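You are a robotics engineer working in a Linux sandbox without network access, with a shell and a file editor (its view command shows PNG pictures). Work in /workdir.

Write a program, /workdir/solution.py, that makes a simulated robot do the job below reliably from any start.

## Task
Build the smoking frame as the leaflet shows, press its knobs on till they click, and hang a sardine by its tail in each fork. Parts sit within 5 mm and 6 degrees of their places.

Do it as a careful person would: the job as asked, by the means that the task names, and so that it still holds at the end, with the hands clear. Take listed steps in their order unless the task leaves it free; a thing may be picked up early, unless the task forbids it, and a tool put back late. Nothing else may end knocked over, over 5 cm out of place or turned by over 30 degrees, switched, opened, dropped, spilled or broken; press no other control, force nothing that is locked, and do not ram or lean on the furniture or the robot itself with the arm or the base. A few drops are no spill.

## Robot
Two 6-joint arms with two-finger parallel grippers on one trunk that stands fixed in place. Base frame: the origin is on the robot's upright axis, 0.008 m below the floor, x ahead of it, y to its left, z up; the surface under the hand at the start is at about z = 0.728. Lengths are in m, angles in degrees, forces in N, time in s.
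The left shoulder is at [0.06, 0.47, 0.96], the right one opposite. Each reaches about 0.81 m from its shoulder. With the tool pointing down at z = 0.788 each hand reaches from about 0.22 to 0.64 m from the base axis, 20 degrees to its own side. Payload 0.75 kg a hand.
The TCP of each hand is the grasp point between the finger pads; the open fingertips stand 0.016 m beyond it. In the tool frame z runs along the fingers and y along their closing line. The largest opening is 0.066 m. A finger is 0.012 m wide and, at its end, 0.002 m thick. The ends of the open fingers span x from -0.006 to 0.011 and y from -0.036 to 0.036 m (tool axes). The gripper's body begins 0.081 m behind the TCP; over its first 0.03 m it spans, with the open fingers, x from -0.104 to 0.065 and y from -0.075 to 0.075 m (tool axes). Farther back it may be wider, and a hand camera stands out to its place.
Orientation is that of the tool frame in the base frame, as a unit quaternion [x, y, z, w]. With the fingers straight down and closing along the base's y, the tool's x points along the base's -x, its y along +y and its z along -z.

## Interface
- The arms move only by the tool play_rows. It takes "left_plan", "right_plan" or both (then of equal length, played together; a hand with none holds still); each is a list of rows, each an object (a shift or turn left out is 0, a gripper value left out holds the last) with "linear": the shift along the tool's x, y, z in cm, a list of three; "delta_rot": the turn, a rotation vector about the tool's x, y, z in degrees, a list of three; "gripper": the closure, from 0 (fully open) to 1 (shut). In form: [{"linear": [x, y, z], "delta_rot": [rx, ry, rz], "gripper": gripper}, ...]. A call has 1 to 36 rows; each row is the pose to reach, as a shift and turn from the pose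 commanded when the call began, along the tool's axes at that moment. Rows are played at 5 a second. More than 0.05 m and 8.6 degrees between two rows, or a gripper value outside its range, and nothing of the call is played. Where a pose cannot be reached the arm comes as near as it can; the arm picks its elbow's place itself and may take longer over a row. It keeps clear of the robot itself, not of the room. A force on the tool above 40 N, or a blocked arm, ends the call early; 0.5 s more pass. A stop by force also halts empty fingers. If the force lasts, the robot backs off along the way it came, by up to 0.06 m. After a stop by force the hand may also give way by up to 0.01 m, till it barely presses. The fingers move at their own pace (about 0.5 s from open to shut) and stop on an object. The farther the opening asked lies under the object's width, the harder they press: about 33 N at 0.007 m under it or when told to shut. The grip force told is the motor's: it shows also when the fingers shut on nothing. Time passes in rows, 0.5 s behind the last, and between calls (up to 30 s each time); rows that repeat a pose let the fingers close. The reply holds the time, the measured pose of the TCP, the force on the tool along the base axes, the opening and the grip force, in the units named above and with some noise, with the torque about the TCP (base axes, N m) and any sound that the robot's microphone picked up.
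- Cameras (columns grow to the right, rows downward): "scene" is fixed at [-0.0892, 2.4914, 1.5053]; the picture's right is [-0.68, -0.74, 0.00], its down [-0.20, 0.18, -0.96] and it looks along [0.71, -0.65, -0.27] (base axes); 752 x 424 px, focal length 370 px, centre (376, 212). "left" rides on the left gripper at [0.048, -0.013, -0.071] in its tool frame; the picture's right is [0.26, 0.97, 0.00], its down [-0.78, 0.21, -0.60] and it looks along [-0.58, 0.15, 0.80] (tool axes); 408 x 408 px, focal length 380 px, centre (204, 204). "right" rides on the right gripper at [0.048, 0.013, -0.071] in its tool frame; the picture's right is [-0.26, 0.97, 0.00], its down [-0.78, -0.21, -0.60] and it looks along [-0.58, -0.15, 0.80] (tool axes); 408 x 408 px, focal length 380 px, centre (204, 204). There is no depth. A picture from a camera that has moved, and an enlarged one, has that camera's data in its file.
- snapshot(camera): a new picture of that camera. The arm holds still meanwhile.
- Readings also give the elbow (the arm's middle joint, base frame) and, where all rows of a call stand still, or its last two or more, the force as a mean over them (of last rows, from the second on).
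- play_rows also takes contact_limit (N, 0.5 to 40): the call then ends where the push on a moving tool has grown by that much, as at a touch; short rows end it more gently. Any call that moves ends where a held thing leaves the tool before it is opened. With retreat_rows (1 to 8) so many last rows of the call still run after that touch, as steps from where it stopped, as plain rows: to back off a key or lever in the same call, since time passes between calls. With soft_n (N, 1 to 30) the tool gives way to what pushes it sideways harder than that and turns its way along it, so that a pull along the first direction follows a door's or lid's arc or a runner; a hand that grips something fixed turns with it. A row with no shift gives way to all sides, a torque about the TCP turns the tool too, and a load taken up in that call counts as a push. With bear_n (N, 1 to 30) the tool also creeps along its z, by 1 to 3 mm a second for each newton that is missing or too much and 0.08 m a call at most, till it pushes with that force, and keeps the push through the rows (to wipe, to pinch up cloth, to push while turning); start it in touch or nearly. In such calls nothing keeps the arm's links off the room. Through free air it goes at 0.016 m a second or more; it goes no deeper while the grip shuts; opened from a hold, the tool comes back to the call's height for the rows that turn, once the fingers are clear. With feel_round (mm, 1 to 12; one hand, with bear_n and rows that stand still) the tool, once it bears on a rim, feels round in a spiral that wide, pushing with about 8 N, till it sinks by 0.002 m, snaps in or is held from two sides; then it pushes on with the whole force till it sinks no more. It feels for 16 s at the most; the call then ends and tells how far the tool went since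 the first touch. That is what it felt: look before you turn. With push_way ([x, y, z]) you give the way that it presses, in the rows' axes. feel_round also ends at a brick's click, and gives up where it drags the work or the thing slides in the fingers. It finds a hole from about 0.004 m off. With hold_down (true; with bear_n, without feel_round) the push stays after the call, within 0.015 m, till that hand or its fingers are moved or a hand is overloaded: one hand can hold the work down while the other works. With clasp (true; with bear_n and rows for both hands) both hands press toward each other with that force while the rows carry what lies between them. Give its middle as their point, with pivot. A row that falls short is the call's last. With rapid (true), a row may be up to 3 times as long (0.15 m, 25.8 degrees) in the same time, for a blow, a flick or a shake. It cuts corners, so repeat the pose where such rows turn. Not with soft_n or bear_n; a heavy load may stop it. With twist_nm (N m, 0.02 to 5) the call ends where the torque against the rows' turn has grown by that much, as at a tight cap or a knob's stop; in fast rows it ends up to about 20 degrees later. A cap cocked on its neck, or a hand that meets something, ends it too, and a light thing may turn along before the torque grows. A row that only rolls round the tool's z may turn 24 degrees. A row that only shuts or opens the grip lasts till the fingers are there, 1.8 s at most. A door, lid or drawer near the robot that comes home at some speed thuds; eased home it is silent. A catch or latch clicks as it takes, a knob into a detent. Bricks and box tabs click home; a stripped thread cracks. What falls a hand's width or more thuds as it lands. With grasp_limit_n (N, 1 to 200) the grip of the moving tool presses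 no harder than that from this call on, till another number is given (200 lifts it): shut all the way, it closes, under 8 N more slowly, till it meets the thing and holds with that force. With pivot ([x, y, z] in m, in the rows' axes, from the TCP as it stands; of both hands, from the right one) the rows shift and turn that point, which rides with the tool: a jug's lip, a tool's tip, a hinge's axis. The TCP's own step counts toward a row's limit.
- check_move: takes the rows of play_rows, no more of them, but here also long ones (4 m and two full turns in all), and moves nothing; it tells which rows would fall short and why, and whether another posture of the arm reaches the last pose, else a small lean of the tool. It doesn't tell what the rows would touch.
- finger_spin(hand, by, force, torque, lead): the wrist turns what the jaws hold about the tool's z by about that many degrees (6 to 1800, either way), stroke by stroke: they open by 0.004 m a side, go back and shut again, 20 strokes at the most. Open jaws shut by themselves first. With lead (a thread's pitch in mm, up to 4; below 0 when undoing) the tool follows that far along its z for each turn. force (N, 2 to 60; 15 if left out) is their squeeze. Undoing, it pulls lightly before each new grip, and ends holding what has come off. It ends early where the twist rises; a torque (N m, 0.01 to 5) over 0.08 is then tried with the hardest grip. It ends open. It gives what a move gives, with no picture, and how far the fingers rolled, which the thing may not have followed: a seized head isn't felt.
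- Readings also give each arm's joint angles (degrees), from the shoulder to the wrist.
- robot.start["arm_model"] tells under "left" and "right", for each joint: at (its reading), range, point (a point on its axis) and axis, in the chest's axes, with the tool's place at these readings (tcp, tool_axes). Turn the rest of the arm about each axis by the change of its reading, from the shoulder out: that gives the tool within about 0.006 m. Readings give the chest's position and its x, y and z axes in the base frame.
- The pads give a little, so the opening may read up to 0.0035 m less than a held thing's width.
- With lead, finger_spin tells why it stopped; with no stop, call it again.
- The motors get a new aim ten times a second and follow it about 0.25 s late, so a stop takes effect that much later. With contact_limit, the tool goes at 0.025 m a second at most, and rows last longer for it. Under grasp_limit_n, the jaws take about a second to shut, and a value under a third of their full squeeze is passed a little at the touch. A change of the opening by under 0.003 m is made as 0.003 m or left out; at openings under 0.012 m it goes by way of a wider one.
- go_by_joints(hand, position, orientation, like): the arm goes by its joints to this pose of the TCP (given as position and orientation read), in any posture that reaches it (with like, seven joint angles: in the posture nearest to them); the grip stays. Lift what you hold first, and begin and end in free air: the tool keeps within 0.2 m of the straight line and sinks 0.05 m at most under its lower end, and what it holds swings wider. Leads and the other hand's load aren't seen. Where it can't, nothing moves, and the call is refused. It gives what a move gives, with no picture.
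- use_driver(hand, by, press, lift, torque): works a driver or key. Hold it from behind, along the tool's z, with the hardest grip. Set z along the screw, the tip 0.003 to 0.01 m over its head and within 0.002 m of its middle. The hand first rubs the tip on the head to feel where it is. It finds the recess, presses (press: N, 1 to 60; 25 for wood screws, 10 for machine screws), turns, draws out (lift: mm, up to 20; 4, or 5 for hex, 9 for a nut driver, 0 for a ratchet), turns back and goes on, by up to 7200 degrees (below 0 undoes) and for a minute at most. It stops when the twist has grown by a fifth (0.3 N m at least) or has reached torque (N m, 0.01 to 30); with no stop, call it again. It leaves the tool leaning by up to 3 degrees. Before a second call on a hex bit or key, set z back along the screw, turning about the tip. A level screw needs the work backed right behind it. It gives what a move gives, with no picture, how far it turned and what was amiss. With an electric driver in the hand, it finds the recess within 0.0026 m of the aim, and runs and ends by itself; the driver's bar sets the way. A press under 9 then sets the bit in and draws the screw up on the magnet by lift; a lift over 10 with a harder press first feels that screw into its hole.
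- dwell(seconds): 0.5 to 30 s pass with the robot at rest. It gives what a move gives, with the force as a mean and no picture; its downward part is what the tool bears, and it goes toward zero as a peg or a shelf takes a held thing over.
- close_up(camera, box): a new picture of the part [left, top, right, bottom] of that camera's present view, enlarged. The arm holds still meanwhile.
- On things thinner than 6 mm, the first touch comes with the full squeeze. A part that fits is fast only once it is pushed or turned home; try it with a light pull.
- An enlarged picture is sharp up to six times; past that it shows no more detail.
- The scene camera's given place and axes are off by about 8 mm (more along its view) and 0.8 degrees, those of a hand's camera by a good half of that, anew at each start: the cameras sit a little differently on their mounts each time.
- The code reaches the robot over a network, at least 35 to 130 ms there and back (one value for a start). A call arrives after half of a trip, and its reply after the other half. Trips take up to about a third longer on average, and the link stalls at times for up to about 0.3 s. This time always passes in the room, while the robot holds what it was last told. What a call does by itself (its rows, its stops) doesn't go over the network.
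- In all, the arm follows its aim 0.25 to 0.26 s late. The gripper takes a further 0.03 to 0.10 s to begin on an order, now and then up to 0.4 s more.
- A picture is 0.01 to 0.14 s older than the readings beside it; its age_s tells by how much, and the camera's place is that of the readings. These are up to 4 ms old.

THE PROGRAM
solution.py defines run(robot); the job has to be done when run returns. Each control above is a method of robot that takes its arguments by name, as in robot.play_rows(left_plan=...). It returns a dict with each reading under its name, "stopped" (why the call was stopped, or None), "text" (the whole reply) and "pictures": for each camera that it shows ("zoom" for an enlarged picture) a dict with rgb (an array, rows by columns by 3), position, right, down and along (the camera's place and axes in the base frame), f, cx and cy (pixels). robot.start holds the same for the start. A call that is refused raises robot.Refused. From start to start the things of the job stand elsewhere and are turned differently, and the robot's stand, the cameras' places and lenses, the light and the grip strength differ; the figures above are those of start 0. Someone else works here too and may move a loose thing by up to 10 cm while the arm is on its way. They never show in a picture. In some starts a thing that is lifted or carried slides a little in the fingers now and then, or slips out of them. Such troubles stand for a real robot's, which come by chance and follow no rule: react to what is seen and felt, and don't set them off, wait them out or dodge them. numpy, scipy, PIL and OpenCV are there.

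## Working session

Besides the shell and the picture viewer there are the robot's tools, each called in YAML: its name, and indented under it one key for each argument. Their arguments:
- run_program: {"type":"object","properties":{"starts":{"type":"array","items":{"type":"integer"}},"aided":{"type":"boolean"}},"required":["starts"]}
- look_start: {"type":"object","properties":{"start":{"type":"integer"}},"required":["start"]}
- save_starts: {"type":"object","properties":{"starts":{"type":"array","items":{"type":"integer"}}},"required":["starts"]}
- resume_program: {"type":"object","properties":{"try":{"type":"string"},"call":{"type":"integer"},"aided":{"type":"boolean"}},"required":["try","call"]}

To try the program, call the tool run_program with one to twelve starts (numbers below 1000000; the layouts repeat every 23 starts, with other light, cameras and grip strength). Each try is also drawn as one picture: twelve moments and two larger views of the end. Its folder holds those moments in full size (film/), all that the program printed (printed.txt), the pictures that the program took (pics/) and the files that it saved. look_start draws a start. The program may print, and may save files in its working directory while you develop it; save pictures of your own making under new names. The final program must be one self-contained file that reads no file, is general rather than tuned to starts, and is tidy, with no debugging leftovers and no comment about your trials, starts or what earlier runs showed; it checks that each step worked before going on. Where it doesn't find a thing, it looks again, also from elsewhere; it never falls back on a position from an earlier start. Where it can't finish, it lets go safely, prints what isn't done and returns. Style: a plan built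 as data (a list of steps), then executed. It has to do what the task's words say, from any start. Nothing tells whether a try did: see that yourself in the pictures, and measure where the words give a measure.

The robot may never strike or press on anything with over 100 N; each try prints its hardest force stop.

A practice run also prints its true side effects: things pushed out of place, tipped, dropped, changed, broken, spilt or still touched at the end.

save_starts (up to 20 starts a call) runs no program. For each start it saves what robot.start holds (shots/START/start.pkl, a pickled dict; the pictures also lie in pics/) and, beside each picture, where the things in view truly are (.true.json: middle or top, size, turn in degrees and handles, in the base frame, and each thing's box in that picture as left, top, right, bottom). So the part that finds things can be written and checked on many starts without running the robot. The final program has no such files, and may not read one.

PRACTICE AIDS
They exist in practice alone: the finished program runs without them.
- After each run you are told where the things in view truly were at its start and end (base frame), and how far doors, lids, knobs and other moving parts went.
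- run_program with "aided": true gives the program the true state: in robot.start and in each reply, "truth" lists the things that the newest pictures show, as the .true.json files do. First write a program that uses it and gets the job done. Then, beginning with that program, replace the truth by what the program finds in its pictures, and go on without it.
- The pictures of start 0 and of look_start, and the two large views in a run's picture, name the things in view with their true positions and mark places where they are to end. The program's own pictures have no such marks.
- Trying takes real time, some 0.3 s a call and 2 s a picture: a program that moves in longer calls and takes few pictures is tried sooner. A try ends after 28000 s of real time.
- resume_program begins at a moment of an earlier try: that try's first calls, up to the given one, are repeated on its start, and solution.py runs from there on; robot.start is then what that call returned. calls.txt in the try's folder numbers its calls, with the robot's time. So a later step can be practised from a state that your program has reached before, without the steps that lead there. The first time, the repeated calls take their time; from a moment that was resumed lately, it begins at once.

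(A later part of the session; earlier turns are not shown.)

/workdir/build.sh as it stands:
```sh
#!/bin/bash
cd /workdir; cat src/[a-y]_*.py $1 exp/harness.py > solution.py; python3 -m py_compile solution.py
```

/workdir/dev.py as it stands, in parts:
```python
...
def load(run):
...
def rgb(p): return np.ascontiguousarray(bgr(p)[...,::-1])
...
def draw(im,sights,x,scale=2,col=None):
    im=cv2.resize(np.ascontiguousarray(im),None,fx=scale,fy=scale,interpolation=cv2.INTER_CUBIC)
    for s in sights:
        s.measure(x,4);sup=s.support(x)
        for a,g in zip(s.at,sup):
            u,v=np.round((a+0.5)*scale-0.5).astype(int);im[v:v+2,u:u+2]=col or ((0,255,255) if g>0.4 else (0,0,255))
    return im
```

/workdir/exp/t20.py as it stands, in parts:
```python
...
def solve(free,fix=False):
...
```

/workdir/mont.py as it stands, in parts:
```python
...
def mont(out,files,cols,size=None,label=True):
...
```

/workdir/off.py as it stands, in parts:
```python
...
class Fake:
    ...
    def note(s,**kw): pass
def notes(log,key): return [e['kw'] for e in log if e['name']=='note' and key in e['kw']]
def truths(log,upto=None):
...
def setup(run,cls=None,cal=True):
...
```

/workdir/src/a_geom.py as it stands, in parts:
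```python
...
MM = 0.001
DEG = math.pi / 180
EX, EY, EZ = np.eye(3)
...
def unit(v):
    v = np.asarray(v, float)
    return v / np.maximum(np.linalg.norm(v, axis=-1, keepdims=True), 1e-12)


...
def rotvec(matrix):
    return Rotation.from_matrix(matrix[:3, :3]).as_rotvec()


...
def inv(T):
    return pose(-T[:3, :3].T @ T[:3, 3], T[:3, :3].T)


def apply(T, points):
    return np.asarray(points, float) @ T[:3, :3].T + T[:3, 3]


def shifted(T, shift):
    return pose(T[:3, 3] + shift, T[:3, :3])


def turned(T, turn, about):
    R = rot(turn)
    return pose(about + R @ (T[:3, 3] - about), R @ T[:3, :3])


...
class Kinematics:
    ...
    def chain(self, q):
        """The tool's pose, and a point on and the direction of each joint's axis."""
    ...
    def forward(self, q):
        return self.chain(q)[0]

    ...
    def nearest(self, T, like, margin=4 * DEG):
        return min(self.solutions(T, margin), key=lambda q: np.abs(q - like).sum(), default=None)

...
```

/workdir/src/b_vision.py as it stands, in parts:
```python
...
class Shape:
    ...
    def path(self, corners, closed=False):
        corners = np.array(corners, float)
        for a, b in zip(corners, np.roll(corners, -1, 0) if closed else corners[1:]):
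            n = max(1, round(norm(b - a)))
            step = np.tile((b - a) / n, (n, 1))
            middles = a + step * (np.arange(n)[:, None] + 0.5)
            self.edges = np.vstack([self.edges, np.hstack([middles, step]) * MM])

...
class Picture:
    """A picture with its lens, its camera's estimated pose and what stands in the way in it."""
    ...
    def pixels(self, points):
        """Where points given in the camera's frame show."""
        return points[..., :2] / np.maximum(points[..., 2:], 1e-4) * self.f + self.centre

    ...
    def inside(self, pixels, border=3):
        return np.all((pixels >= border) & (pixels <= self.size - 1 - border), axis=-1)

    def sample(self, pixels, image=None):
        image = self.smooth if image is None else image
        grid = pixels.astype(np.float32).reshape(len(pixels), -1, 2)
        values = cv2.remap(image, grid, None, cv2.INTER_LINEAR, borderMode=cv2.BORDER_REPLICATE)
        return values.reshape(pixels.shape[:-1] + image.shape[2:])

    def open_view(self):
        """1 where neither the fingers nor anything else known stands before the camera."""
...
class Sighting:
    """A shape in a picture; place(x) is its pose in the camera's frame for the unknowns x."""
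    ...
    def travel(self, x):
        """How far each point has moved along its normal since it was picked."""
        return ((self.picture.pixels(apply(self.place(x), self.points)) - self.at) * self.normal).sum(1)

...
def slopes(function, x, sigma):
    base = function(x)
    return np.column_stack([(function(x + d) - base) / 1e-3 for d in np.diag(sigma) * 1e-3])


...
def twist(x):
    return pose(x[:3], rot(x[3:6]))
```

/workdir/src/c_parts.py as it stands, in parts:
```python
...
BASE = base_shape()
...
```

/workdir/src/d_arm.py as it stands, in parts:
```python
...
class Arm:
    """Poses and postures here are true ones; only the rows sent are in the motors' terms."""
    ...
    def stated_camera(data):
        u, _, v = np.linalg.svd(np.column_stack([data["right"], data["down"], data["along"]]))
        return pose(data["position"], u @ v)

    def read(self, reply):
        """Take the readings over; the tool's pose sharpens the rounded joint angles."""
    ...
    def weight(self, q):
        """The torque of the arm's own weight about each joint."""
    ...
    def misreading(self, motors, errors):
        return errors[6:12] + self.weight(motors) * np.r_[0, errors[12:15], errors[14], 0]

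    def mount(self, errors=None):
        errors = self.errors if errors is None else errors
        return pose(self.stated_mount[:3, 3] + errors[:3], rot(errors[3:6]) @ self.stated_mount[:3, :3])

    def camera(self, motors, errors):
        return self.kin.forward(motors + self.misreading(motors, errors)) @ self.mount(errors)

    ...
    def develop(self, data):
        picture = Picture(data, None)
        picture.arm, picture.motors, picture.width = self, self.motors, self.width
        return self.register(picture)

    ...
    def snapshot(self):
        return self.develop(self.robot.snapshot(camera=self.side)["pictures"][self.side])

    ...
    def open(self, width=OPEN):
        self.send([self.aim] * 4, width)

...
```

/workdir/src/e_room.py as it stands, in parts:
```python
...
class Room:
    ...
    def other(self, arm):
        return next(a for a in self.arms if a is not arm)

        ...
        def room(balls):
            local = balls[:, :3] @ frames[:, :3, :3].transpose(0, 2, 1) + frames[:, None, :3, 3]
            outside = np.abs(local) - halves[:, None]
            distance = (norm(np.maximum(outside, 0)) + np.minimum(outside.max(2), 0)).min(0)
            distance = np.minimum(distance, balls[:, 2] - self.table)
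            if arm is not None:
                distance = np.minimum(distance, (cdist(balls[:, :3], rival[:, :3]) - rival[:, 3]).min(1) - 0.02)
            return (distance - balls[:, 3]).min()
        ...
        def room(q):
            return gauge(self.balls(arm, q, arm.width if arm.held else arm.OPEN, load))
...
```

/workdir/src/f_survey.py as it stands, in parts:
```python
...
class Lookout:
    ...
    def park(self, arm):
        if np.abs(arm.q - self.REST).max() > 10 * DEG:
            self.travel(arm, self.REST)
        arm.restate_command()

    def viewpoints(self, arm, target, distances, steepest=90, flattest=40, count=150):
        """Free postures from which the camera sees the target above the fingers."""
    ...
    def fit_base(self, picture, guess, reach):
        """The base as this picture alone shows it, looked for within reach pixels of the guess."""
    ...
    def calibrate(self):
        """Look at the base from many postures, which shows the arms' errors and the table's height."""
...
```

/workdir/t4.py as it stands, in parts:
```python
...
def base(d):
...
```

```bash
cd /workdir && cat > exp/t22.py <<'E'
import sys; sys.path.insert(0,'/workdir')
from off import *
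L,log,P=setup('013'); _,pics=load('013'); pics=[p for p in pics if p['cam']!='scene']
for i in (5,-4,-3,-2,-1): print([pics[i][k].tolist() for k in('position','right','down','along')],log[pics[i]['n']]['reply']['text'] if i==5 else '')
# invert the stated camera to joint angles
for a in L.arms:
    D=[(p,Arm.stated_camera(d)) for p,d in zip(P,pics) if p.arm is a]
    M=[inv(a.kin.forward(p.motors))@S for p,S in D]
    print(np.mean(M,0).round(5).tolist(), (np.std(M,0)[:3,3]*1000).round(2))
    Mm=np.mean(M,0);u,_,v=np.linalg.svd(Mm[:3,:3]);Mm[:3,:3]=u@v
    prev=D[0][0].motors
    for p,S in D[:22]:
        q=a.kin.nearest(S@inv(Mm),p.motors,0);print(((q-p.motors)/DEG).round(2),np.sign(p.motors-prev));prev=p.motors
E
python3 exp/t22.py
```

```text
[[0.3224, -0.4819, 0.9504], [-0.8354, 0.0652, -0.5457], [-0.4518, 0.4838, 0.7495], [0.3129, 0.8728, -0.3747]] taken
[[0.3667, 0.2503, 0.9229], [0.9981, 0.0504, -0.0341], [0.0196, 0.2648, 0.964], [0.0577, -0.963, 0.2634]] 
[[0.3667, 0.2503, 0.9229], [0.9981, 0.0504, -0.0341], [0.0196, 0.2648, 0.964], [0.0577, -0.963, 0.2634]] 
[[0.3667, 0.2503, 0.9229], [0.9981, 0.0504, -0.0342], [0.0196, 0.2648, 0.964], [0.0577, -0.963, 0.2634]] 
[[0.3667, 0.2503, 0.9229], [0.9981, 0.0504, -0.0342], [0.0196, 0.2648, 0.964], [0.0577, -0.963, 0.2634]] 
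[[0.25754, -0.7749, -0.57724, 0.04861], [0.96627, 0.2068, 0.1535, -0.01153], [0.00043, -0.5973, 0.80202, -0.07063], [0.0, 0.0, 0.0, 1.0]] [0.15 0.14 0.11]
[-0.03 -0.   -0.01  0.03  0.   -0.  ] [0. 0. 0. 0. 0. 0.]
[-0.02  0.02  0.   -0.02  0.   -0.05] [-1. -1. -1.  1.  1. -1.]
[-0.01 -0.   -0.02 -0.    0.   -0.02] [-1.  1.  1.  1. -1. -1.]
[-0.   -0.13  0.23  0.03 -0.1  -0.03] [ 1.  1. -1. -1.  1.  1.]
[0.06 0.04 0.01 0.03 0.11 0.02] [ 1. -1.  1. -1. -1. -1.]
[-0.03 -0.01 -0.05 -0.02  0.06 -0.03] [-1.  1. -1.  1.  1. -1.]
[ 0.01  0.   -0.01  0.06 -0.01 -0.06] [-1. -1.  1.  1. -1.  1.]
[ 0.   -0.    0.03 -0.07 -0.05  0.06] [ 1. -1. -1. -1. -1.  1.]
[-0.01  0.03  0.01  0.11  0.   -0.1 ] [-1. -1.  1.  1.  1.  1.]
[ 0.   -0.    0.03 -0.11  0.02  0.11] [ 1.  1. -1. -1. -1. -1.]
[ 0.02  0.02 -0.04 -0.06  0.05  0.11] [-1.  1. -1. -1.  1. -1.]
[ 0.02 -0.03 -0.01  0.1   0.07 -0.06] [ 1. -1.  1. -1. -1. -1.]
[-0.   -0.04  0.05  0.01  0.1  -0.06] [ 1.  1. -1.  1.  1. -1.]
[ 0.02 -0.01  0.01 -0.11 -0.04  0.09] [-1. -1.  1.  1. -1. -1.]
[ 0.    0.01  0.01 -0.07 -0.05  0.09] [-1. -1.  1.  1. -1. -1.]
[ 0.01  0.07 -0.13 -0.03  0.06 -0.01] [ 1.  1. -1. -1.  1.  1.]
[-0.   -0.02  0.07 -0.06 -0.08  0.05] [-1. -1.  1.  1. -1.  1.]
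[ 0.01 -0.05  0.06 -0.05  0.02  0.08] [ 1.  1. -1. -1.  1.  1.]
[-0.01  0.01  0.03 -0.   -0.09  0.02] [-1. -1.  1.  1. -1. -1.]
[ 0.01  0.    0.02 -0.04  0.02  0.02] [ 1. -1.  1. -1. -1. -1.]
[-0.03 -0.02  0.02  0.03 -0.04 -0.04] [-1.  1. -1.  1.  1. -1.]
[-0.02  0.04 -0.04  0.01 -0.   -0.01] [ 1.  1. -1. -1.  1.  1.]
[[-0.25542, -0.77554, -0.57731, 0.04673], [0.96683, -0.20474, -0.15272, 0.01221], [0.00024, -0.59717, 0.80211, -0.07038], [0.0, 0.0, 0.0, 1.0]] [0.12 0.14 0.15]
[ 0.01  0.    0.02 -0.01 -0.03 -0.01] [0. 0. 0. 0. 0. 0.]
[ 0.01  0.03 -0.06  0.02  0.03 -0.03] [-1. -1. -1.  1.  1. -1.]
[-0.02 -0.01  0.   -0.04 -0.07  0.07] [ 1.  1.  1. -1. -1. -1.]
[-0.01  0.03 -0.03 -0.07  0.04  0.02] [-1. -1.  1.  1. -1. -1.]
[-0.02  0.13 -0.29 -0.03  0.02 -0.11] [ 1.  1. -1. -1.  1.  1.]
[-0.02  0.03 -0.05  0.02  0.08 -0.06] [-1. -1.  1.  1. -1.  1.]
[ 0.1   0.03 -0.02  0.03 -0.02 -0.  ] [-1. -1.  1.  1.  1. -1.]
[ 0.01  0.07 -0.13  0.   -0.01 -0.09] [ 1.  1. -1. -1.  1.  1.]
[-0.01 -0.04  0.01  0.02 -0.03 -0.01] [-1. -1.  1. -1. -1. -1.]
[-0.01  0.06 -0.03  0.07 -0.06 -0.13] [-1. -1.  1.  1. -1. -1.]
[ 0.01  0.05 -0.05  0.    0.02  0.03] [-1.  1. -1.  1.  1. -1.]
[ 0.   -0.01 -0.03 -0.06  0.01  0.1 ] [-1.  1.  1.  1. -1. -1.]
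[-0.01  0.04 -0.13  0.06  0.05 -0.06] [ 1.  1. -1. -1. -1. -1.]
[ 0.01  0.03 -0.03 -0.04 -0.03  0.05] [ 1. -1.  1. -1.  1.  1.]
[ 0.01  0.03 -0.03  0.03 -0.03 -0.02] [-1.  1. -1.  1. -1. -1.]
[-0.02 -0.02 -0.    0.09 -0.   -0.06] [-1. -1.  1.  1. -1. -1.]
[ 0.01  0.07 -0.03  0.02  0.01 -0.  ] [-1.  1.  1.  1.  1.  1.]
[-0.    0.01 -0.01  0.01 -0.02 -0.05] [ 1. -1.  1. -1.  1.  1.]
[-0.01  0.03 -0.02 -0.01 -0.01  0.07] [ 1.  1. -1. -1.  1. -1.]
[ 0.03 -0.03 -0.01  0.03  0.04  0.03] [-1.  1. -1.  1.  1. -1.]
[ 0.04  0.   -0.03 -0.05  0.05  0.02] [-1. -1.  1.  1. -1.  1.]
[ 0.07 -0.02 -0.   -0.06  0.    0.06] [ 1.  1.  1. -1. -1.  1.]
```

```bash
cd /workdir && python3 - <<'E'
s=open('src/d_arm.py').read()
s=s.replace('''        picture = Picture(data, None)
        picture.arm,''','''        """The picture, whose stated place also tells the joint angles more finely than the readings."""
        picture = Picture(data, None)
        finer = self.kin.nearest(self.stated_camera(data) @ inv(self.stated_mount), self.motors, -DEG)
        if finer is not None and np.abs(finer - self.motors).max() < 3 * DEG:
            self.motors = finer
        picture.arm,''')
open('src/d_arm.py','w').write(s)
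E
python3 exp/t21.py; sed -i 's/^solve(\[\]);.*/solve([]);solve([],True);solve(["f"])/' exp/t20.py; python3 exp/t20.py
```

```text
left 0.24447776586595793
   [('lash5', 267), ('d2', 267), ('d3', 267), ('give2', 269), ('sin1_2', 273)] 0.231 [-0.023]
   [('d2', 237), ('d3', 237), ('lash4', 247), ('give2', 250), ('cos1_3', 251)] 0.218 [-0.023  0.084]
   [('lash4', 222), ('give5', 225), ('sin1_3', 226), ('cos2_3', 227), ('tw2b', 227)] 0.211 [-0.036  0.077 -0.026]
   [('tx', 213), ('give5', 214), ('sin1_6', 215), ('give2', 216), ('tw2b', 216)] 0.206 [-0.041  0.097 -0.035  0.106]
   [('sin1_3', 206), ('sin1_6', 206), ('cos2_3', 206), ('lash6', 206), ('give5', 207)] 0.203 [-0.04   0.107 -0.03   0.12   0.046]
[0.16, 0.07, 0.32, 0.19, 0.31, 0.1, 0.13, 0.15, 0.25, 0.13, 0.19, 0.18, 0.25, 0.14, 0.31, 0.18, 0.15, 0.2]
right 0.5710425065852253
   [('cos1_3', 1199), ('gain3', 1209), ('d2', 1414), ('d3', 1414), ('sin2_3', 1434)] 0.476 [-0.352]
   [('lash5', 1088), ('sin1_6', 1113), ('give5', 1115), ('give2', 1119), ('sin2_2', 1120)] 0.454 [-0.418  0.039]
   [('sin2_5', 998), ('sin1_6', 1003), ('cos2_6', 1019), ('cos2_3', 1024), ('tw2b', 1024)] 0.434 [-0.449  0.046 -0.076]
   [('tw4', 912), ('cos2_6', 935), ('tw2', 937), ('sin1_6', 941), ('a5', 946)] 0.415 [-0.429  0.04  -0.094  0.071]
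   [('a5', 788), ('sin1_6', 803), ('cos1_2', 842), ('cos2_6', 843), ('cos2_2', 847)] 0.386 [-0.403  0.029 -0.148  0.103  0.232]
[0.27, 0.31, 0.35, 0.42, 0.37, 0.28, 1.01, 0.31, 0.13, 0.18, 0.34, 0.69, 0.28, 0.29, 0.22, 0.19, 0.2, 0.16, 0.31]
[] False cost 154.3 rms 0.386 [576.5 -52.1 722.7] [0.5 0.6 0.6]
    [-2.  -5.9 -1.5] [ 0.43  0.48  0.08  0.17  0.22 -0.18 -1.53 -0.47 -1.75  0.   -0.02  0.17] {}
    [ 0.9  2.2 -3.7] [ 0.63  0.33 -0.01 -2.24  0.06  0.33  6.67 -1.34  0.57 -0.02 -0.08 -0.56] {}
[] True cost 192.5 rms 0.437 [571.5 -56.5 723.3] [0.3 0.3 0.2]
    [-2.  -5.9 -1.7] [ 0.46  0.48  0.08  0.69  0.07 -0.1  -1.53 -0.46 -1.67  0.01 -0.02  0.15] {}
    [ 2.   2.8 -8.2] [ 0.5   0.37 -0.   -2.3  -0.72  0.88  6.68 -1.41  0.97  0.06 -0.03 -0.35] {}
['f'] False cost 152.5 rms 0.384 [576.5 -52.  722.5] [0.5 0.6 0.6]
    [-2.6 -5.7 -0.2] [ 0.42  0.45  0.08  0.16  0.26 -0.2  -1.53 -0.47 -1.75  0.   -0.02  0.18] {'f': np.float64(-0.004)}
    [ 0.1  2.  -2.1] [ 0.65  0.29 -0.01 -2.25  0.09  0.31  6.67 -1.35  0.57 -0.02 -0.08 -0.55] {'f': np.float64(-0.0048)}
```

```bash
cd /workdir && cat > exp/t23.py <<'E'
import sys; sys.path.insert(0,'/workdir')
from off import *
L,log,P=setup('013'); base=notes(log,'base')[0]['base']
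print([t for t in truths(log) if t['name']=='frame base'])
R=[p for p in P[2:40] if p.arm.side=='right']
ims=[]
for k in (6,11,3,4):
    p=R[k];f=L.fit_base(p,base,4);print((p.motors/DEG).round(),(f.found-base)[:3,3]*1000,rotvec(f.found@inv(base))/DEG, p.arm.weight(p.motors))
    s=Sighting(p,BASE,lambda x:inv(p.camera)@base)
    ims.append(draw(p.rgb[...,::-1],[s],None,2))
mont('my/a.png',ims,2)
E
python3 exp/t23.py
```

```text
[{'name': 'frame base', 'centre': [0.57, -0.057, 0.742], 'size': [0.42, 0.11, 0.037], 'yaw': -88.0, 'tilt': 0, 'foot_top_z': [0.723, 0.76]}]
[ 70.  51.  46. -37.  95.  46.] [-10.557   2.997   6.214] [0.943 0.229 2.529] [ 0.     8.516  3.362  0.466 -0.09  -0.043]
[  46.   32.   72.  -36.   52. -118.] [-0.142  0.649  3.267] [-0.049  4.167 -0.115] [0.    7.648 3.61  0.279 0.169 0.002]
[ 81.  58.  33. -75. 108. -84.] [-0.262  4.3    1.575] [0.289 0.718 0.433] [ 0.     8.708  3.242  0.626 -0.064 -0.001]
[33. 21. 96. 15. 48. -2.] [ 0.131  0.128 -0.979] [0.104 0.172 0.038] [ 0.     6.487  3.356 -0.115  0.242  0.018]
```

View /workdir/my/a.png

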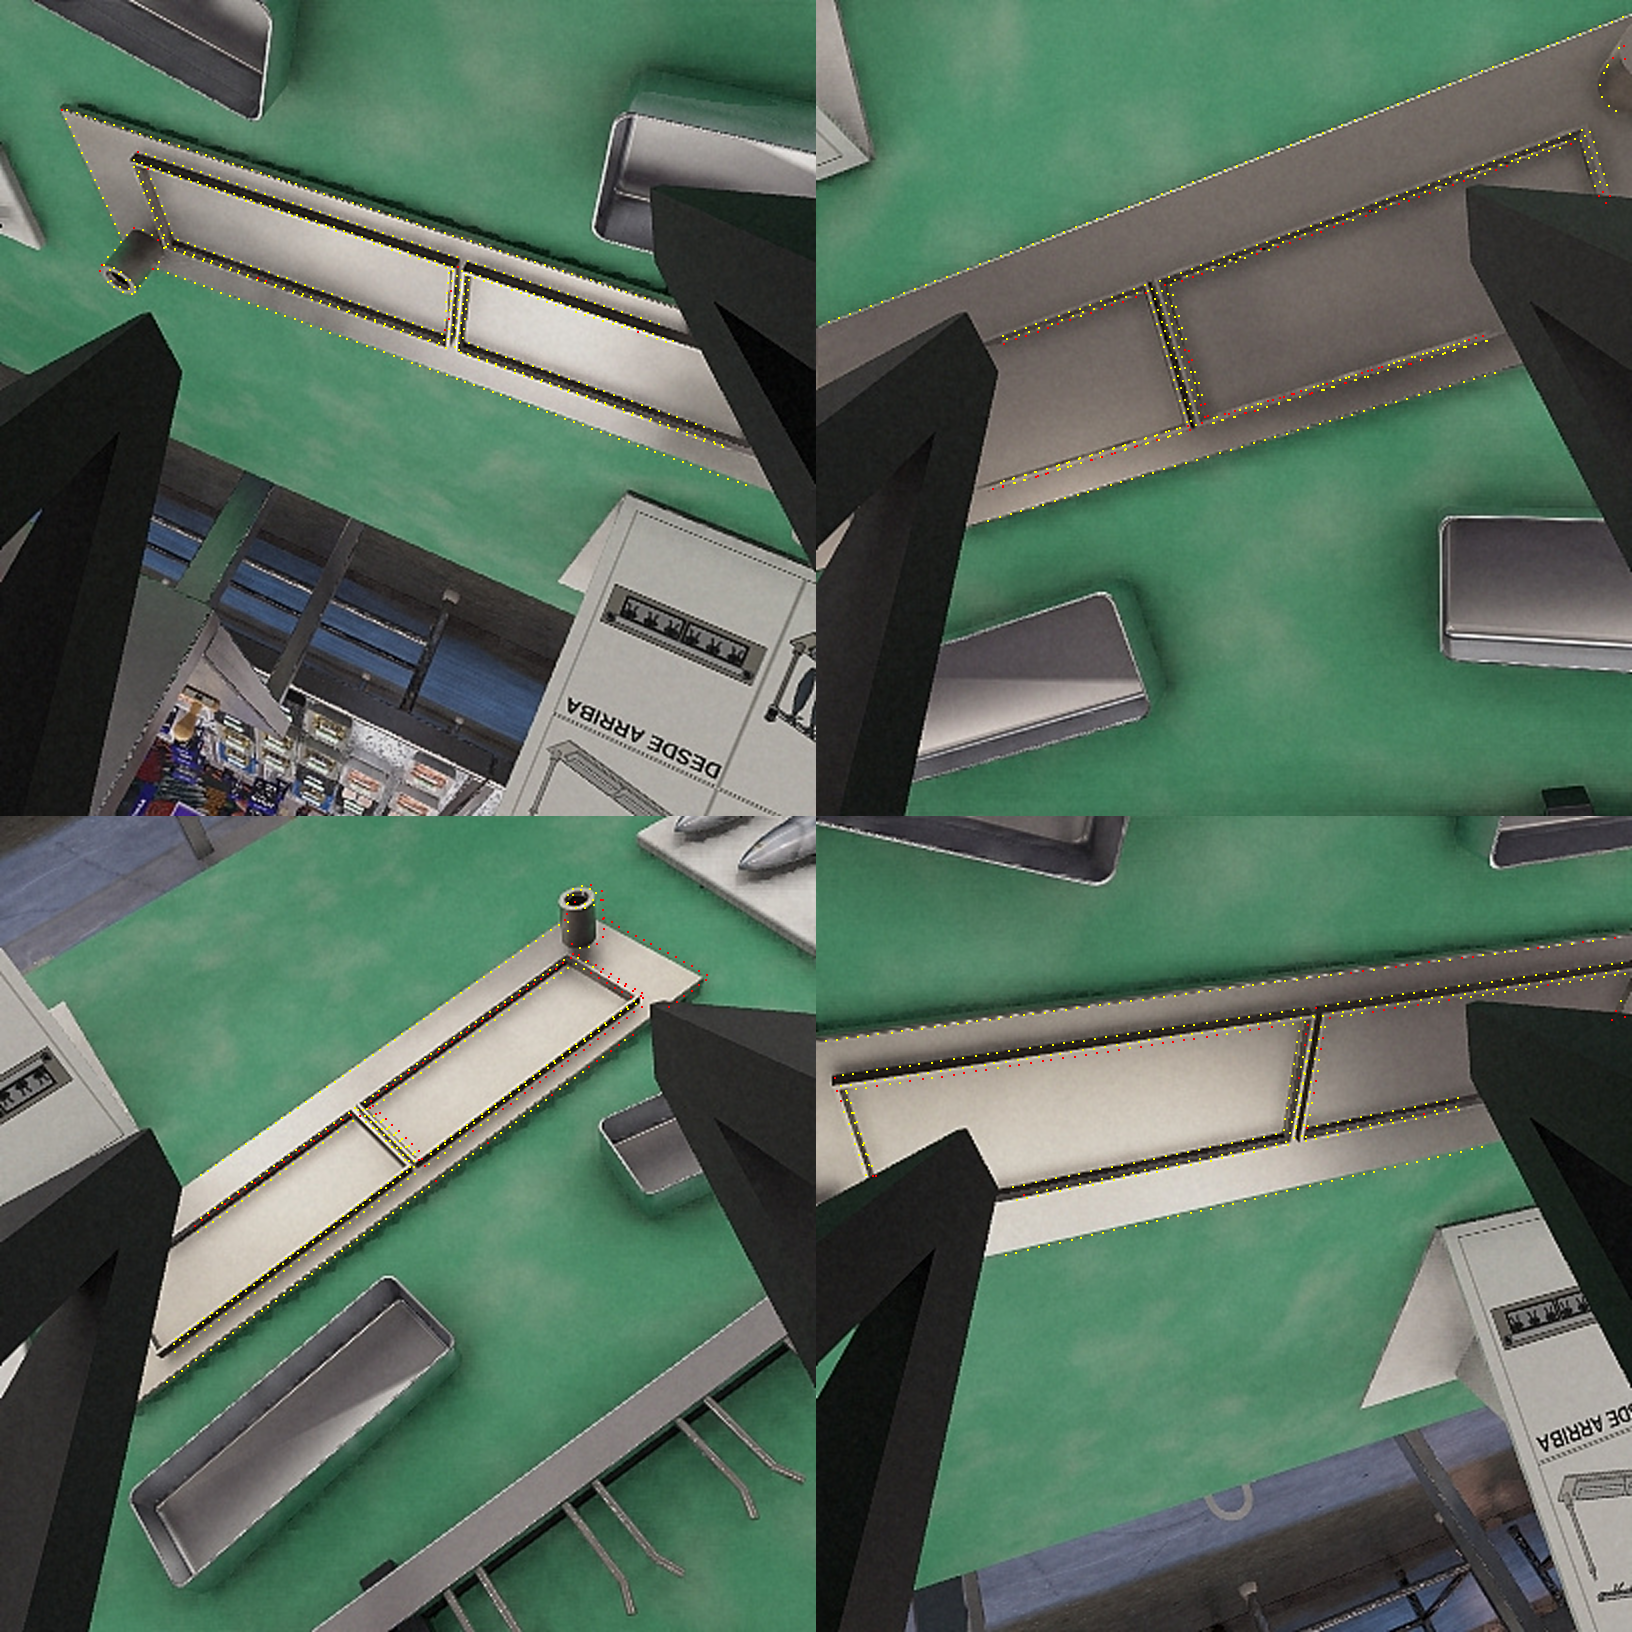

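```bash
cd /workdir && cat > exp/t21.py <<'E'
import sys; sys.path.insert(0,'/workdir')
from off import *
L,log,P=setup(sys.argv[1]); base=notes(log,'base')[0]['base']
fits=[L.fit_base(p,base,4) for p in P[2:int(sys.argv[2])]]; fits=[f for f in fits if f.score>0.45]
for a in L.arms:
    rows=[];rhs=[];ids=[];prev=None
    for k,fit in enumerate(fits):
        p=fit.picture
        if p.arm is not a: continue
        use=np.flatnonzero(fit.agreed>0.4);lands=p.pixels(apply(fit.place(fit.x),fit.points[use]));X=apply(base,fit.points[use])
        def m_(C): return ((p.pixels(apply(inv(C),X))-lands)*fit.normal[use]).sum(1)
        G=slopes(lambda x:m_(p.camera@twist(x)),np.zeros(6),np.r_[[.15*MM]*3,[.03*DEG]*3])
        U,S,_=np.linalg.svd(G,full_matrices=False);W=(U/np.sqrt(S**2+1.0**2)).T
        m=lambda C:W@m_(C)
        m0=m(p.camera);q=p.motors+a.misreading(p.motors,a.errors);T,pts,ax=a.kin.chain(q)
        tr=lambda d:(m(shifted(p.camera,d*1e-5))-m0)/1e-5
        ro=lambda w,c:(m(turned(p.camera,w*1e-5,c))-m0)/1e-5
        cols={}
        for i,n in enumerate('xyz'):
            cols['m'+n]=tr(T[:3,i])*5*MM;cols['r'+n]=ro(T[:3,i],p.camera[:3,3])*DEG;cols['b'+n]=tr(np.eye(3)[i])*.02
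        J=[ro(ax[j],pts[j]) for j in range(6)]
        for j in range(6): cols[f'o{j+1}']=J[j]*3*DEG
        w=a.weight(q)
        for j in range(6):
            cols[f'gain{j+1}']=J[j]*q[j]*DEG;cols[f'give{j+1}']=J[j]*w[j]*DEG;cols[f'lash{j+1}']=J[j]*np.tanh(w[j]/0.03)*DEG
            cols[f'dir{j+1}']=J[j]*(0 if prev is None else np.sign(q-prev)[j])*DEG
            for h in(1,2): cols[f'sin{h}_{j+1}']=J[j]*math.sin(h*q[j])*DEG;cols[f'cos{h}_{j+1}']=J[j]*math.cos(h*q[j])*DEG
        prev=q
        cols['tx']=ro(EX,pts[0])*DEG;cols['ty']=ro(EY,pts[0])*DEG
        for j in range(5):
            n=np.cross(ax[j],ax[j+1]) if j!=1 else unit(pts[2]-pts[1])
            cols[f'tw{j+1}']=ro(n,pts[j+1])*DEG;cols[f'a{j+1}']=tr(n)*.01;cols[f'd{j+2}']=tr(ax[j+1])*.01
        cols['tw2b']=ro(np.cross(ax[1],unit(pts[2]-pts[1])),pts[2])*DEG
        rows.append(np.column_stack(list(cols.values())));rhs.append(-m0);ids+= [k]*len(m0)
    names=list(cols);A=np.vstack(rows);b=np.concatenate(rhs);n=len(b)
    def fit_(sel):
        x=np.linalg.solve(A[:,sel].T@A[:,sel]+np.eye(len(sel)),A[:,sel].T@b);r=A[:,sel]@x-b
        return r@r+x@x,x,np.sqrt(r@r/n),r
    sel=list(range(15));print(a.side,n,fit_(sel)[0],fit_(sel)[2],base[:3,3]-fit_(sel)[1][[2,5,8]]*.02)
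    for it in range(6):
        c=sorted((fit_(sel+[j])[0],j) for j in range(len(names)) if j not in sel)
        print('  ',[(names[j],round(v)) for v,j in c[:5]],end=' ');sel.append(c[0][1]);f=fit_(sel);print(f[2].round(3),f[1][15:],base[:3,3]-f[1][[2,5,8]]*.02)
    print([round(float(np.sqrt((f[3][np.array(ids)==k]**2).mean())),2) for k in sorted(set(ids))])
E
python3 exp/t21.py 013 40
cat > exp/e6.py <<'E'

def run(robot):
    global VIEWS
    VIEWS=8
    L=Lookout(robot);base=L.calibrate();zt=L.room.table
    robot.note(errors={a.side:a.errors for a in L.arms},base=base)
    marks=apply(base,np.array([(u,v,7) for u in(-210,210) for v in(-55,55)]+[(-190,31,37),(190,31,37),(0,0,7)])*MM)
    for a in L.arms[::-1]:
        L.park(L.room.other(a));lens=[p for p in L.album if p.arm is a][0];view=lens.open_view()
        C=L.viewpoints(a,base[:3,3],(0.33,0.7),flattest=20,count=600)
        def n(q):
            px=lens.pixels(apply(inv(a.kin.forward(q)@a.mount()),marks));return (lens.inside(px)*lens.sample(px,view)).sum()
        C=[q for q in C if n(q)>=6];print(len(C))
        for q in C[:45]:
            try: L.travel(a,q)
            except Trouble: continue
            robot.dwell(seconds=0.5);a.snapshot()
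E
./build.sh exp/e6.py
```

```text
left 108 274.39228539914427 1.5937490290210548 [ 0.576 -0.055  0.723]
   [('give2', 243), ('sin1_2', 244), ('gain2', 245), ('sin2_2', 247), ('cos2_2', 254)] 1.498 [0.033] [ 0.575 -0.054  0.724]
   [('ty', 228), ('sin1_6', 233), ('gain6', 235), ('d2', 236), ('d3', 236)] 1.451 [0.032 0.181] [ 0.575 -0.054  0.724]
   [('sin1_6', 222), ('lash5', 222), ('gain3', 222), ('gain6', 223), ('a3', 223)] 1.432 [ 0.032  0.16  -0.041] [ 0.575 -0.054  0.724]
   [('lash5', 216), ('gain3', 216), ('a3', 217), ('cos1_3', 217), ('a2', 218)] 1.412 [ 0.03   0.176 -0.043 -0.025] [ 0.576 -0.054  0.723]
   [('a4', 210), ('a2', 211), ('d4', 212), ('gain3', 213), ('tw5', 213)] 1.395 [ 0.02   0.191 -0.049 -0.032  0.054] [ 0.576 -0.054  0.723]
   [('dir2', 207), ('a2', 208), ('tw3', 208), ('a5', 208), ('tw5', 208)] 1.386 [ 0.016  0.192 -0.047 -0.029  0.059  0.012] [ 0.576 -0.054  0.723]
[0.87, 0.41, 2.26, 0.94, 2.61, 0.92, 0.6, 1.02, 1.54, 0.86, 1.19, 1.04, 1.8, 0.8, 2.54, 0.73, 0.67, 1.32]
right 114 882.7064642440922 2.7820787371232942 [ 0.577 -0.05   0.721]
   [('cos1_3', 779), ('gain3', 785), ('sin2_3', 794), ('give2', 820), ('sin1_6', 839)] 2.612 [-0.264] [ 0.58  -0.049  0.719]
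   [('sin1_6', 720), ('gain6', 744), ('a5', 749), ('cos2_6', 750), ('gain4', 750)] 2.511 [-0.285  0.15 ] [ 0.581 -0.049  0.718]
   [('cos2_1', 697), ('gain4', 699), ('sin1_4', 700), ('cos1_1', 702), ('gain1', 704)] 2.469 [-0.327  0.155 -0.079] [ 0.581 -0.049  0.718]
   [('sin2_5', 686), ('tw2b', 687), ('d2', 687), ('d3', 687), ('a1', 688)] 2.449 [-0.327  0.155 -0.072 -0.063] [ 0.581 -0.049  0.719]
   [('a4', 656), ('cos2_5', 670), ('a1', 671), ('sin1_5', 672), ('a5', 673)] 2.397 [-0.357  0.143 -0.066 -0.172 -0.158] [ 0.581 -0.049  0.718]
   [('a2', 642), ('tw4', 643), ('d2', 649), ('d3', 649), ('sin1_4', 651)] 2.371 [-0.359  0.153 -0.07  -0.196 -0.209 -0.119] [ 0.58  -0.05   0.718]
[1.9, 1.4, 2.58, 2.2, 1.84, 1.57, 6.17, 1.87, 1.03, 0.54, 1.35, 4.89, 0.97, 1.71, 1.62, 1.47, 1.45, 1.28, 1.69]
```

run_program:
  starts: [8,1,7]
  aided: true

```text
start 8: the program ran to its end; ended at 728 s after 329 calls; force stops 0; side effects: none; picture: runs/014_start8/film.png
truly, at the start (base frame, m): frame base middle [0.57, -0.057, 0.742], turned -88.0 degrees; frame post middle [0.338, 0.296, 0.741], turned 3.0 degrees; drip trough middle [0.441, 0.068, 0.735], turned -85.0 degrees; frame post middle [0.294, -0.376, 0.741], turned 175.0 degrees; drip trough middle [0.429, -0.213, 0.735], turned -104.0 degrees; fork bar middle [0.324, -0.043, 0.743], turned -92.0 degrees; brined sardine middle [0.488, 0.344, 0.742], turned 86.0 degrees; brined sardine middle [0.544, 0.284, 0.742], turned 82.0 degrees; brined sardine middle [0.63, 0.301, 0.742], turned 78.0 degrees; brined sardine middle [0.488, -0.429, 0.742], turned -93.0 degrees; brined sardine middle [0.554, -0.436, 0.742], turned -98.0 degrees; brined sardine middle [0.62, -0.443, 0.742], turned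 -95.0 degrees; lock knob middle [0.401, 0.248, 0.739], turned -108.0 degrees; lock knob middle [0.415, -0.393, 0.739], turned -121.0 degrees; bar rest middle [0.345, -0.043, 0.73], turned -92.0 degrees; post cradle middle [0.337, 0.284, 0.732], turned -87.0 degrees
truly, at the end (base frame, m): frame base middle [0.57, -0.057, 0.742], turned -88.0 degrees; frame post middle [0.338, 0.296, 0.741], turned 3.0 degrees; drip trough middle [0.441, 0.068, 0.735], turned -85.0 degrees; frame post middle [0.294, -0.376, 0.741], turned 175.0 degrees; drip trough middle [0.429, -0.213, 0.735], turned -104.0 degrees; fork bar middle [0.324, -0.043, 0.743], turned -92.0 degrees; brined sardine middle [0.488, 0.344, 0.742], turned 86.0 degrees; brined sardine middle [0.544, 0.284, 0.742], turned 82.0 degrees; brined sardine middle [0.63, 0.301, 0.742], turned 78.0 degrees; brined sardine middle [0.488, -0.429, 0.742], turned -93.0 degrees; brined sardine middle [0.554, -0.436, 0.742], turned -98.0 degrees; brined sardine middle [0.62, -0.443, 0.742], turned -95.0 degrees; lock knob middle [0.401, 0.248, 0.739], turned -108.0 degrees; lock knob middle [0.415, -0.393, 0.739], turned -121.0 degrees; post cradle middle [0.337, 0.284, 0.732], turned -87.0 degrees; brining board middle [0.544, 0.282, 0.728], turned -96.0 degrees

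start 1: the program ran to its end; ended at 705 s after 328 calls; force stops 0; side effects: none; picture: runs/014_start1/film.png
truly, at the start (base frame, m): frame base middle [0.536, 0.065, 0.735], turned -90.0 degrees; frame post middle [0.341, 0.451, 0.734], turned -12.0 degrees; drip trough middle [0.414, 0.168, 0.728], turned -97.0 degrees; frame post middle [0.282, -0.312, 0.734], turned -176.0 degrees; drip trough middle [0.416, -0.042, 0.728], turned -96.0 degrees; fork bar middle [0.322, 0.063, 0.736], turned -92.0 degrees; brined sardine middle [0.497, 0.48, 0.735], turned -93.0 degrees; brined sardine middle [0.567, 0.448, 0.735], turned 90.0 degrees; brined sardine middle [0.624, 0.516, 0.735], turned 96.0 degrees; brined sardine middle [0.451, -0.337, 0.735], turned -85.0 degrees; brined sardine middle [0.517, -0.335, 0.735], turned -90.0 degrees; brined sardine middle [0.663, -0.338, 0.73], turned -11.0 degrees; lock knob middle [0.44, 0.291, 0.732], turned -58.0 degrees; lock knob middle [0.356, -0.186, 0.732], turned -174.0 degrees; post cradle middle [0.337, 0.439, 0.725], turned -102.0 degrees; post cradle middle [0.28, -0.299, 0.725], turned -86.0 degrees
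truly, at the end (base frame, m): frame base middle [0.536, 0.065, 0.735], turned -90.0 degrees; frame post middle [0.341, 0.451, 0.734], turned -12.0 degrees; drip trough middle [0.414, 0.168, 0.728], turned -97.0 degrees; frame post middle [0.282, -0.312, 0.734], turned -176.0 degrees; drip trough middle [0.416, -0.042, 0.728], turned -96.0 degrees; fork bar middle [0.322, 0.063, 0.736], turned -92.0 degrees; brined sardine middle [0.497, 0.48, 0.735], turned -93.0 degrees; brined sardine middle [0.567, 0.448, 0.735], turned 90.0 degrees; brined sardine middle [0.624, 0.516, 0.735], turned 96.0 degrees; brined sardine middle [0.451, -0.337, 0.735], turned -85.0 degrees; brined sardine middle [0.517, -0.335, 0.735], turned -90.0 degrees; brined sardine middle [0.663, -0.338, 0.73], turned -11.0 degrees; lock knob middle [0.44, 0.291, 0.732], turned -58.0 degrees; lock knob middle [0.356, -0.186, 0.732], turned -174.0 degrees; brining board middle [0.567, 0.446, 0.721], turned -88.0 degrees; post cradle middle [0.337, 0.439, 0.725], turned -102.0 degrees

start 7: the program ran to its end; ended at 790 s after 335 calls; force stops 0; side effects: none; picture: runs/014_start7/film.png
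truly, at the start (base frame, m): frame base middle [0.48, -0.091, 0.73], turned -83.0 degrees; frame post middle [0.225, 0.276, 0.729], turned 4.0 degrees; drip trough middle [0.344, 0.064, 0.723], turned -87.0 degrees; frame post middle [0.263, -0.458, 0.729], turned -171.0 degrees; drip trough middle [0.359, -0.203, 0.723], turned -90.0 degrees; fork bar middle [0.253, -0.084, 0.731], turned -89.0 degrees; brined sardine middle [0.408, 0.281, 0.731], turned 101.0 degrees; brined sardine middle [0.474, 0.29, 0.731], turned 96.0 degrees; brined sardine middle [0.539, 0.299, 0.731], turned 99.0 degrees; brined sardine middle [0.436, -0.515, 0.731], turned 119.0 degrees; brined sardine middle [0.495, -0.466, 0.731], turned -75.0 degrees; brined sardine middle [0.559, -0.446, 0.731], turned -72.0 degrees; lock knob middle [0.318, 0.259, 0.727], turned -87.0 degrees; lock knob middle [0.319, -0.321, 0.727], turned -100.0 degrees; brining board middle [0.495, -0.464, 0.716], turned -73.0 degrees; post cradle middle [0.26, -0.446, 0.72], turned -81.0 degrees
truly, at the end (base frame, m): frame base middle [0.48, -0.091, 0.73], turned -83.0 degrees; frame post middle [0.225, 0.276, 0.729], turned 4.0 degrees; drip trough middle [0.344, 0.064, 0.723], turned -87.0 degrees; frame post middle [0.263, -0.458, 0.729], turned -171.0 degrees; drip trough middle [0.359, -0.203, 0.723], turned -90.0 degrees; fork bar middle [0.253, -0.084, 0.731], turned -89.0 degrees; brined sardine middle [0.408, 0.281, 0.731], turned 101.0 degrees; brined sardine middle [0.474, 0.29, 0.731], turned 96.0 degrees; brined sardine middle [0.539, 0.299, 0.731], turned 99.0 degrees; brined sardine middle [0.436, -0.515, 0.731], turned 119.0 degrees; brined sardine middle [0.495, -0.466, 0.731], turned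 -75.0 degrees; brined sardine middle [0.559, -0.446, 0.731], turned -72.0 degrees; lock knob middle [0.318, 0.259, 0.727], turned -87.0 degrees; lock knob middle [0.319, -0.321, 0.727], turned -100.0 degrees
```

```bash
cd /workdir && for s in 8 1 7; do tail -4 runs/014_start$s/out.txt; python3 exp/t21.py 014_start$s 400 | cut -c1-330; done
```

```text
left [ 85.  54.  37. -34.  90.  84.] 0.3 0.71
[0.15 0.25 0.28 0.31 0.53 0.24 0.33 0.31 0.51 0.2  0.5  0.14 0.29 0.15 0.35 0.12 0.19] [ 0.578  -0.0504  0.7211] -87.59816668329121
310
343
left 324 542.5731939443691 1.2939324480566627 [ 0.577 -0.053  0.722]
   [('ty', 423), ('d5', 519), ('sin1_6', 530), ('gain4', 531), ('give4', 532)] 1.143 [0.32] [ 0.577 -0.052  0.72 ]
   [('give5', 413), ('lash5', 415), ('sin2_1', 415), ('sin1_1', 416), ('give2', 418)] 1.128 [ 0.335 -0.056] [ 0.577 -0.052  0.72 ]
   [('give4', 395), ('sin1_4', 402), ('lash4', 404), ('sin2_4', 405), ('gain4', 407)] 1.103 [ 0.423 -0.134 -0.119] [ 0.577 -0.051  0.721]
   [('tx', 369), ('sin2_1', 385), ('sin1_1', 388), ('tw2', 392), ('d2', 392)] 1.066 [ 0.496 -0.248 -0.266  0.141] [ 0.577 -0.051  0.721]
   [('sin2_1', 363), ('d5', 363), ('sin1_6', 365), ('sin1_1', 366), ('tw2b', 366)] 1.057 [ 0.507 -0.241 -0.271  0.133 -0.02 ] [ 0.577 -0.051  0.721]
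   [('tw2', 358), ('sin1_6', 359), ('d5', 360), ('gain6', 361), ('tw1', 361)] 1.051 [ 0.513 -0.241 -0.266  0.127 -0.025  0.032] [ 0.577 -0.051  0.721]
[0.73, 1.32, 3.26, 0.6, 2.66, 1.08, 0.97, 1.32, 0.96, 0.59, 0.46, 0.49, 0.96, 0.95, 0.73, 1.1, 0.81, 1.13, 1.05, 0.73, 0.49, 1.88, 0.72, 0.94, 0.8, 0.34, 0.61, 0.77, 0.74, 0.76, 0.56, 0.98, 0.42, 0.65, 1.04, 0.68, 1.1, 0.54, 1.21, 0.68, 1.44, 0.29, 1.4, 0.68, 0.82, 0.45, 0.94, 0.48, 0.93, 1.48, 0.72, 0.95, 0.66, 0.5]
right 324 2206.8166240028995 2.609554033669738 [ 0.572 -0.05   0.723]
   [('give2', 1605), ('sin2_2', 1628), ('sin1_2', 1647), ('gain2', 1669), ('d2', 1732)] 2.226 [-0.076] [ 0.576 -0.048  0.721]
   [('d2', 1152), ('d3', 1152), ('tw3', 1411), ('d5', 1472), ('tx', 1477)] 1.885 [-0.075  0.216] [ 0.575 -0.048  0.721]
   [('a1', 1109), ('tw3', 1110), ('cos1_2', 1113), ('cos2_2', 1114), ('d4', 1121)] 1.85 [-0.087  0.213  0.148] [ 0.574 -0.048  0.721]
   [('cos1_2', 1076), ('cos2_2', 1077), ('give5', 1078), ('cos1_3', 1080), ('tw3', 1081)] 1.822 [-0.085  0.211  0.136 -0.219] [ 0.574 -0.048  0.721]
   [('give5', 1040), ('lash5', 1048), ('tw3', 1052), ('gain3', 1052), ('cos1_3', 1053)] 1.791 [-0.083  0.205  0.146 -0.235  0.109] [ 0.574 -0.048  0.721]
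   [('lash4', 988), ('give4', 998), ('sin2_4', 1002), ('sin1_4', 1002), ('gain4', 1009)] 1.746 [-0.083  0.196  0.143 -0.217  0.197  0.055] [ 0.574 -0.048  0.72 ]
[1.09, 1.91, 1.24, 2.25, 2.02, 1.4, 2.57, 2.14, 2.53, 1.35, 1.94, 3.27, 1.66, 1.51, 1.73, 1.36, 1.53, 0.99, 0.84, 1.53, 1.06, 1.37, 1.66, 1.27, 1.3, 2.65, 1.96, 1.66, 0.97, 1.32, 2.53, 1.02, 1.18, 1.04, 1.43, 1.26, 1.28, 3.34, 1.67, 0.78, 1.04, 1.6, 1.56, 1.72, 1.61, 2.87, 1.41, 1.34, 1.55, 2.31, 1.97, 1.88, 1.08, 1.36]
left [-22.  13. 122.  85.  75.  68.] 0.3 0.55
[0.26 0.17 0.3  0.48 0.16 0.27 0.34 0.23 0.15 0.41 0.25 0.35 0.13 0.71 0.28 0.16 0.18 0.27] [0.5336 0.0653 0.7184] -89.67509353927855
324
298
left 318 1045.7096358246968 1.8133768191769855 [0.532 0.065 0.718]
   [('ty', 763), ('tx', 827), ('give4', 966), ('sin1_4', 990), ('sin2_4', 990)] 1.549 [0.462] [0.532 0.066 0.715]
   [('tx', 627), ('d5', 694), ('d2', 710), ('d3', 710), ('sin2_2', 732)] 1.403 [0.397 0.224] [0.531 0.066 0.714]
   [('give2', 600), ('sin2_2', 601), ('sin1_2', 603), ('gain2', 604), ('tw4', 620)] 1.373 [ 0.424  0.226 -0.02 ] [0.532 0.065 0.713]
   [('a3', 585), ('tw4', 592), ('give4', 593), ('sin2_4', 595), ('sin1_4', 595)] 1.356 [ 0.437  0.234 -0.024 -0.048] [0.532 0.065 0.713]
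   [('cos1_3', 576), ('gain3', 577), ('d5', 578), ('sin2_3', 579), ('tw4', 579)] 1.346 [ 0.427  0.228 -0.032 -0.081  0.057] [0.532 0.066 0.713]
   [('d5', 569), ('tw4', 571), ('tw5', 571), ('gain2', 572), ('cos1_6', 573)] 1.338 [ 0.456  0.194 -0.032 -0.085  0.057 -0.032] [0.532 0.066 0.713]
[1.61, 1.55, 1.91, 1.21, 3.77, 1.71, 0.97, 0.9, 1.34, 0.79, 1.46, 1.5, 1.21, 0.84, 0.39, 1.06, 0.81, 0.8, 0.87, 0.89, 1.51, 1.82, 0.97, 0.67, 1.77, 0.9, 1.47, 0.63, 0.86, 1.04, 0.93, 0.88, 1.23, 0.96, 0.79, 1.49, 0.78, 0.88, 1.35, 0.77, 1.84, 1.53, 0.59, 0.66, 1.55, 1.45, 1.08, 1.27, 0.78, 2.18, 1.12, 1.5, 2.03]
right 324 1256.7745431290982 1.9694333309027479 [0.532 0.067 0.719]
   [('ty', 650), ('tx', 1167), ('gain3', 1192), ('cos1_3', 1196), ('give4', 1207)] 1.416 [0.696] [0.532 0.065 0.715]
   [('tx', 592), ('d2', 604), ('d3', 604), ('d5', 611), ('tw3', 627)] 1.35 [ 0.679 -0.13 ] [0.532 0.065 0.714]
   [('cos1_6', 576), ('tw2', 582), ('d2', 583), ('d3', 583), ('give3', 586)] 1.333 [ 0.678 -0.136  0.05 ] [0.532 0.065 0.714]
   [('d2', 569), ('d3', 569), ('tw2', 570), ('tw3', 572), ('dir5', 572)] 1.324 [ 0.707 -0.103  0.048  0.036] [0.532 0.065 0.714]
   [('tw2', 564), ('give2', 565), ('a3', 565), ('give3', 565), ('cos1_2', 566)] 1.318 [ 0.712 -0.097  0.043  0.035 -0.034] [0.532 0.065 0.714]
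   [('cos1_2', 558), ('a3', 559), ('cos2_2', 559), ('give3', 560), ('d5', 560)] 1.312 [ 0.714 -0.093  0.038  0.036 -0.04  -0.086] [0.532 0.065 0.714]
[1.05, 1.65, 2.4, 1.76, 1.25, 1.62, 1.71, 1.83, 4.1, 0.94, 0.91, 0.79, 1.0, 1.62, 0.75, 0.83, 0.82, 0.87, 0.59, 0.71, 1.08, 1.12, 0.56, 0.48, 0.65, 0.78, 0.76, 0.83, 1.05, 0.88, 0.93, 1.48, 1.44, 1.2, 1.51, 0.7, 1.41, 0.58, 1.1, 0.89, 1.43, 0.79, 1.57, 0.78, 1.0, 1.39, 1.12, 0.78, 0.99, 1.17, 0.59, 2.38, 1.38, 1.38]
right [  57.   15.  107.  -57.   30. -128.] 0.3 0.46
[0.17 0.39 0.41 0.36 0.26 0.4  0.24 0.35 0.09 0.34 0.21 0.46 0.3  0.41 0.26 0.3  0.2  0.52] [ 0.4803 -0.0929  0.7125] -83.75096024374348
293
335
left 324 1161.3085223097905 1.8931943481744031 [ 0.481 -0.092  0.713]
   [('tx', 925), ('d5', 1077), ('a2', 1097), ('d2', 1103), ('d3', 1103)] 1.689 [0.284] [ 0.481 -0.092  0.712]
   [('a2', 870), ('a3', 875), ('cos1_6', 898), ('a4', 908), ('give5', 914)] 1.639 [ 0.279 -0.123] [ 0.48  -0.091  0.711]
   [('give3', 841), ('a3', 842), ('cos1_6', 842), ('a4', 845), ('give6', 862)] 1.611 [ 0.262 -0.156  0.053] [ 0.48  -0.091  0.711]
   [('a3', 776), ('cos1_6', 816), ('give2', 819), ('a4', 822), ('cos1_1', 823)] 1.547 [ 0.286 -0.138  0.087 -0.112] [ 0.48  -0.091  0.71 ]
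   [('cos1_6', 753), ('sin2_4', 761), ('tw2', 761), ('sin2_3', 764), ('a5', 765)] 1.524 [ 0.301 -0.139  0.085 -0.109  0.056] [ 0.48  -0.091  0.71 ]
   [('tw2', 739), ('sin2_4', 740), ('a5', 742), ('give4', 742), ('sin2_3', 742)] 1.51 [ 0.296 -0.142  0.09  -0.112  0.055  0.064] [ 0.48  -0.091  0.71 ]
[1.71, 2.28, 1.88, 1.86, 1.07, 0.74, 2.18, 0.84, 1.48, 0.85, 1.43, 1.49, 0.61, 0.57, 1.03, 1.12, 1.08, 1.14, 1.43, 1.96, 0.95, 2.09, 0.92, 0.84, 1.03, 1.07, 1.61, 0.69, 0.67, 2.15, 1.01, 1.75, 1.32, 1.79, 2.15, 1.71, 1.37, 1.2, 1.13, 1.38, 2.68, 1.65, 2.21, 0.92, 1.09, 1.28, 1.19, 1.25, 1.26, 2.11, 1.55, 0.78, 1.13, 3.22]
right 312 1616.8228639481465 2.2763903436298265 [ 0.478 -0.092  0.712]
   [('ty', 1359), ('lash2', 1368), ('cos1_2', 1499), ('give4', 1508), ('sin1_4', 1515)] 2.087 [0.425] [ 0.478 -0.093  0.709]
   [('lash2', 1144), ('cos1_2', 1258), ('cos2_2', 1294), ('sin2_3', 1299), ('sin1_4', 1317)] 1.914 [0.398 0.232] [ 0.477 -0.093  0.71 ]
   [('sin2_2', 1085), ('give2', 1099), ('give4', 1109), ('sin1_2', 1109), ('sin2_3', 1110)] 1.865 [ 0.412  0.242 -0.089] [ 0.478 -0.093  0.709]
   [('sin1_4', 1046), ('gain4', 1047), ('give4', 1047), ('a3', 1049), ('gain2', 1050)] 1.83 [ 0.373  0.237 -0.094 -0.07 ] [ 0.478 -0.093  0.709]
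   [('gain2', 1020), ('sin1_2', 1022), ('a1', 1027), ('sin1_1', 1033), ('a3', 1034)] 1.808 [ 0.38   0.143 -0.259 -0.062  0.269] [ 0.478 -0.093  0.709]
   [('a3', 1010), ('tx', 1010), ('a1', 1011), ('sin1_1', 1011), ('sin2_6', 1012)] 1.798 [ 0.398  0.145 -0.268 -0.042  0.264  0.05 ] [ 0.478 -0.093  0.709]
[1.94, 2.09, 2.63, 3.34, 4.25, 2.28, 1.42, 1.43, 3.63, 2.25, 0.6, 1.73, 1.19, 1.15, 1.14, 1.41, 1.81, 0.99, 1.59, 0.98, 2.01, 1.64, 1.23, 0.52, 1.65, 0.47, 1.91, 1.52, 2.03, 1.4, 1.16, 0.84, 2.13, 1.55, 3.41, 0.77, 2.67, 1.03, 3.01, 1.21, 1.3, 1.21, 1.37, 0.54, 0.57, 0.76, 1.27, 1.39, 0.83, 1.71, 1.35, 0.83]
```

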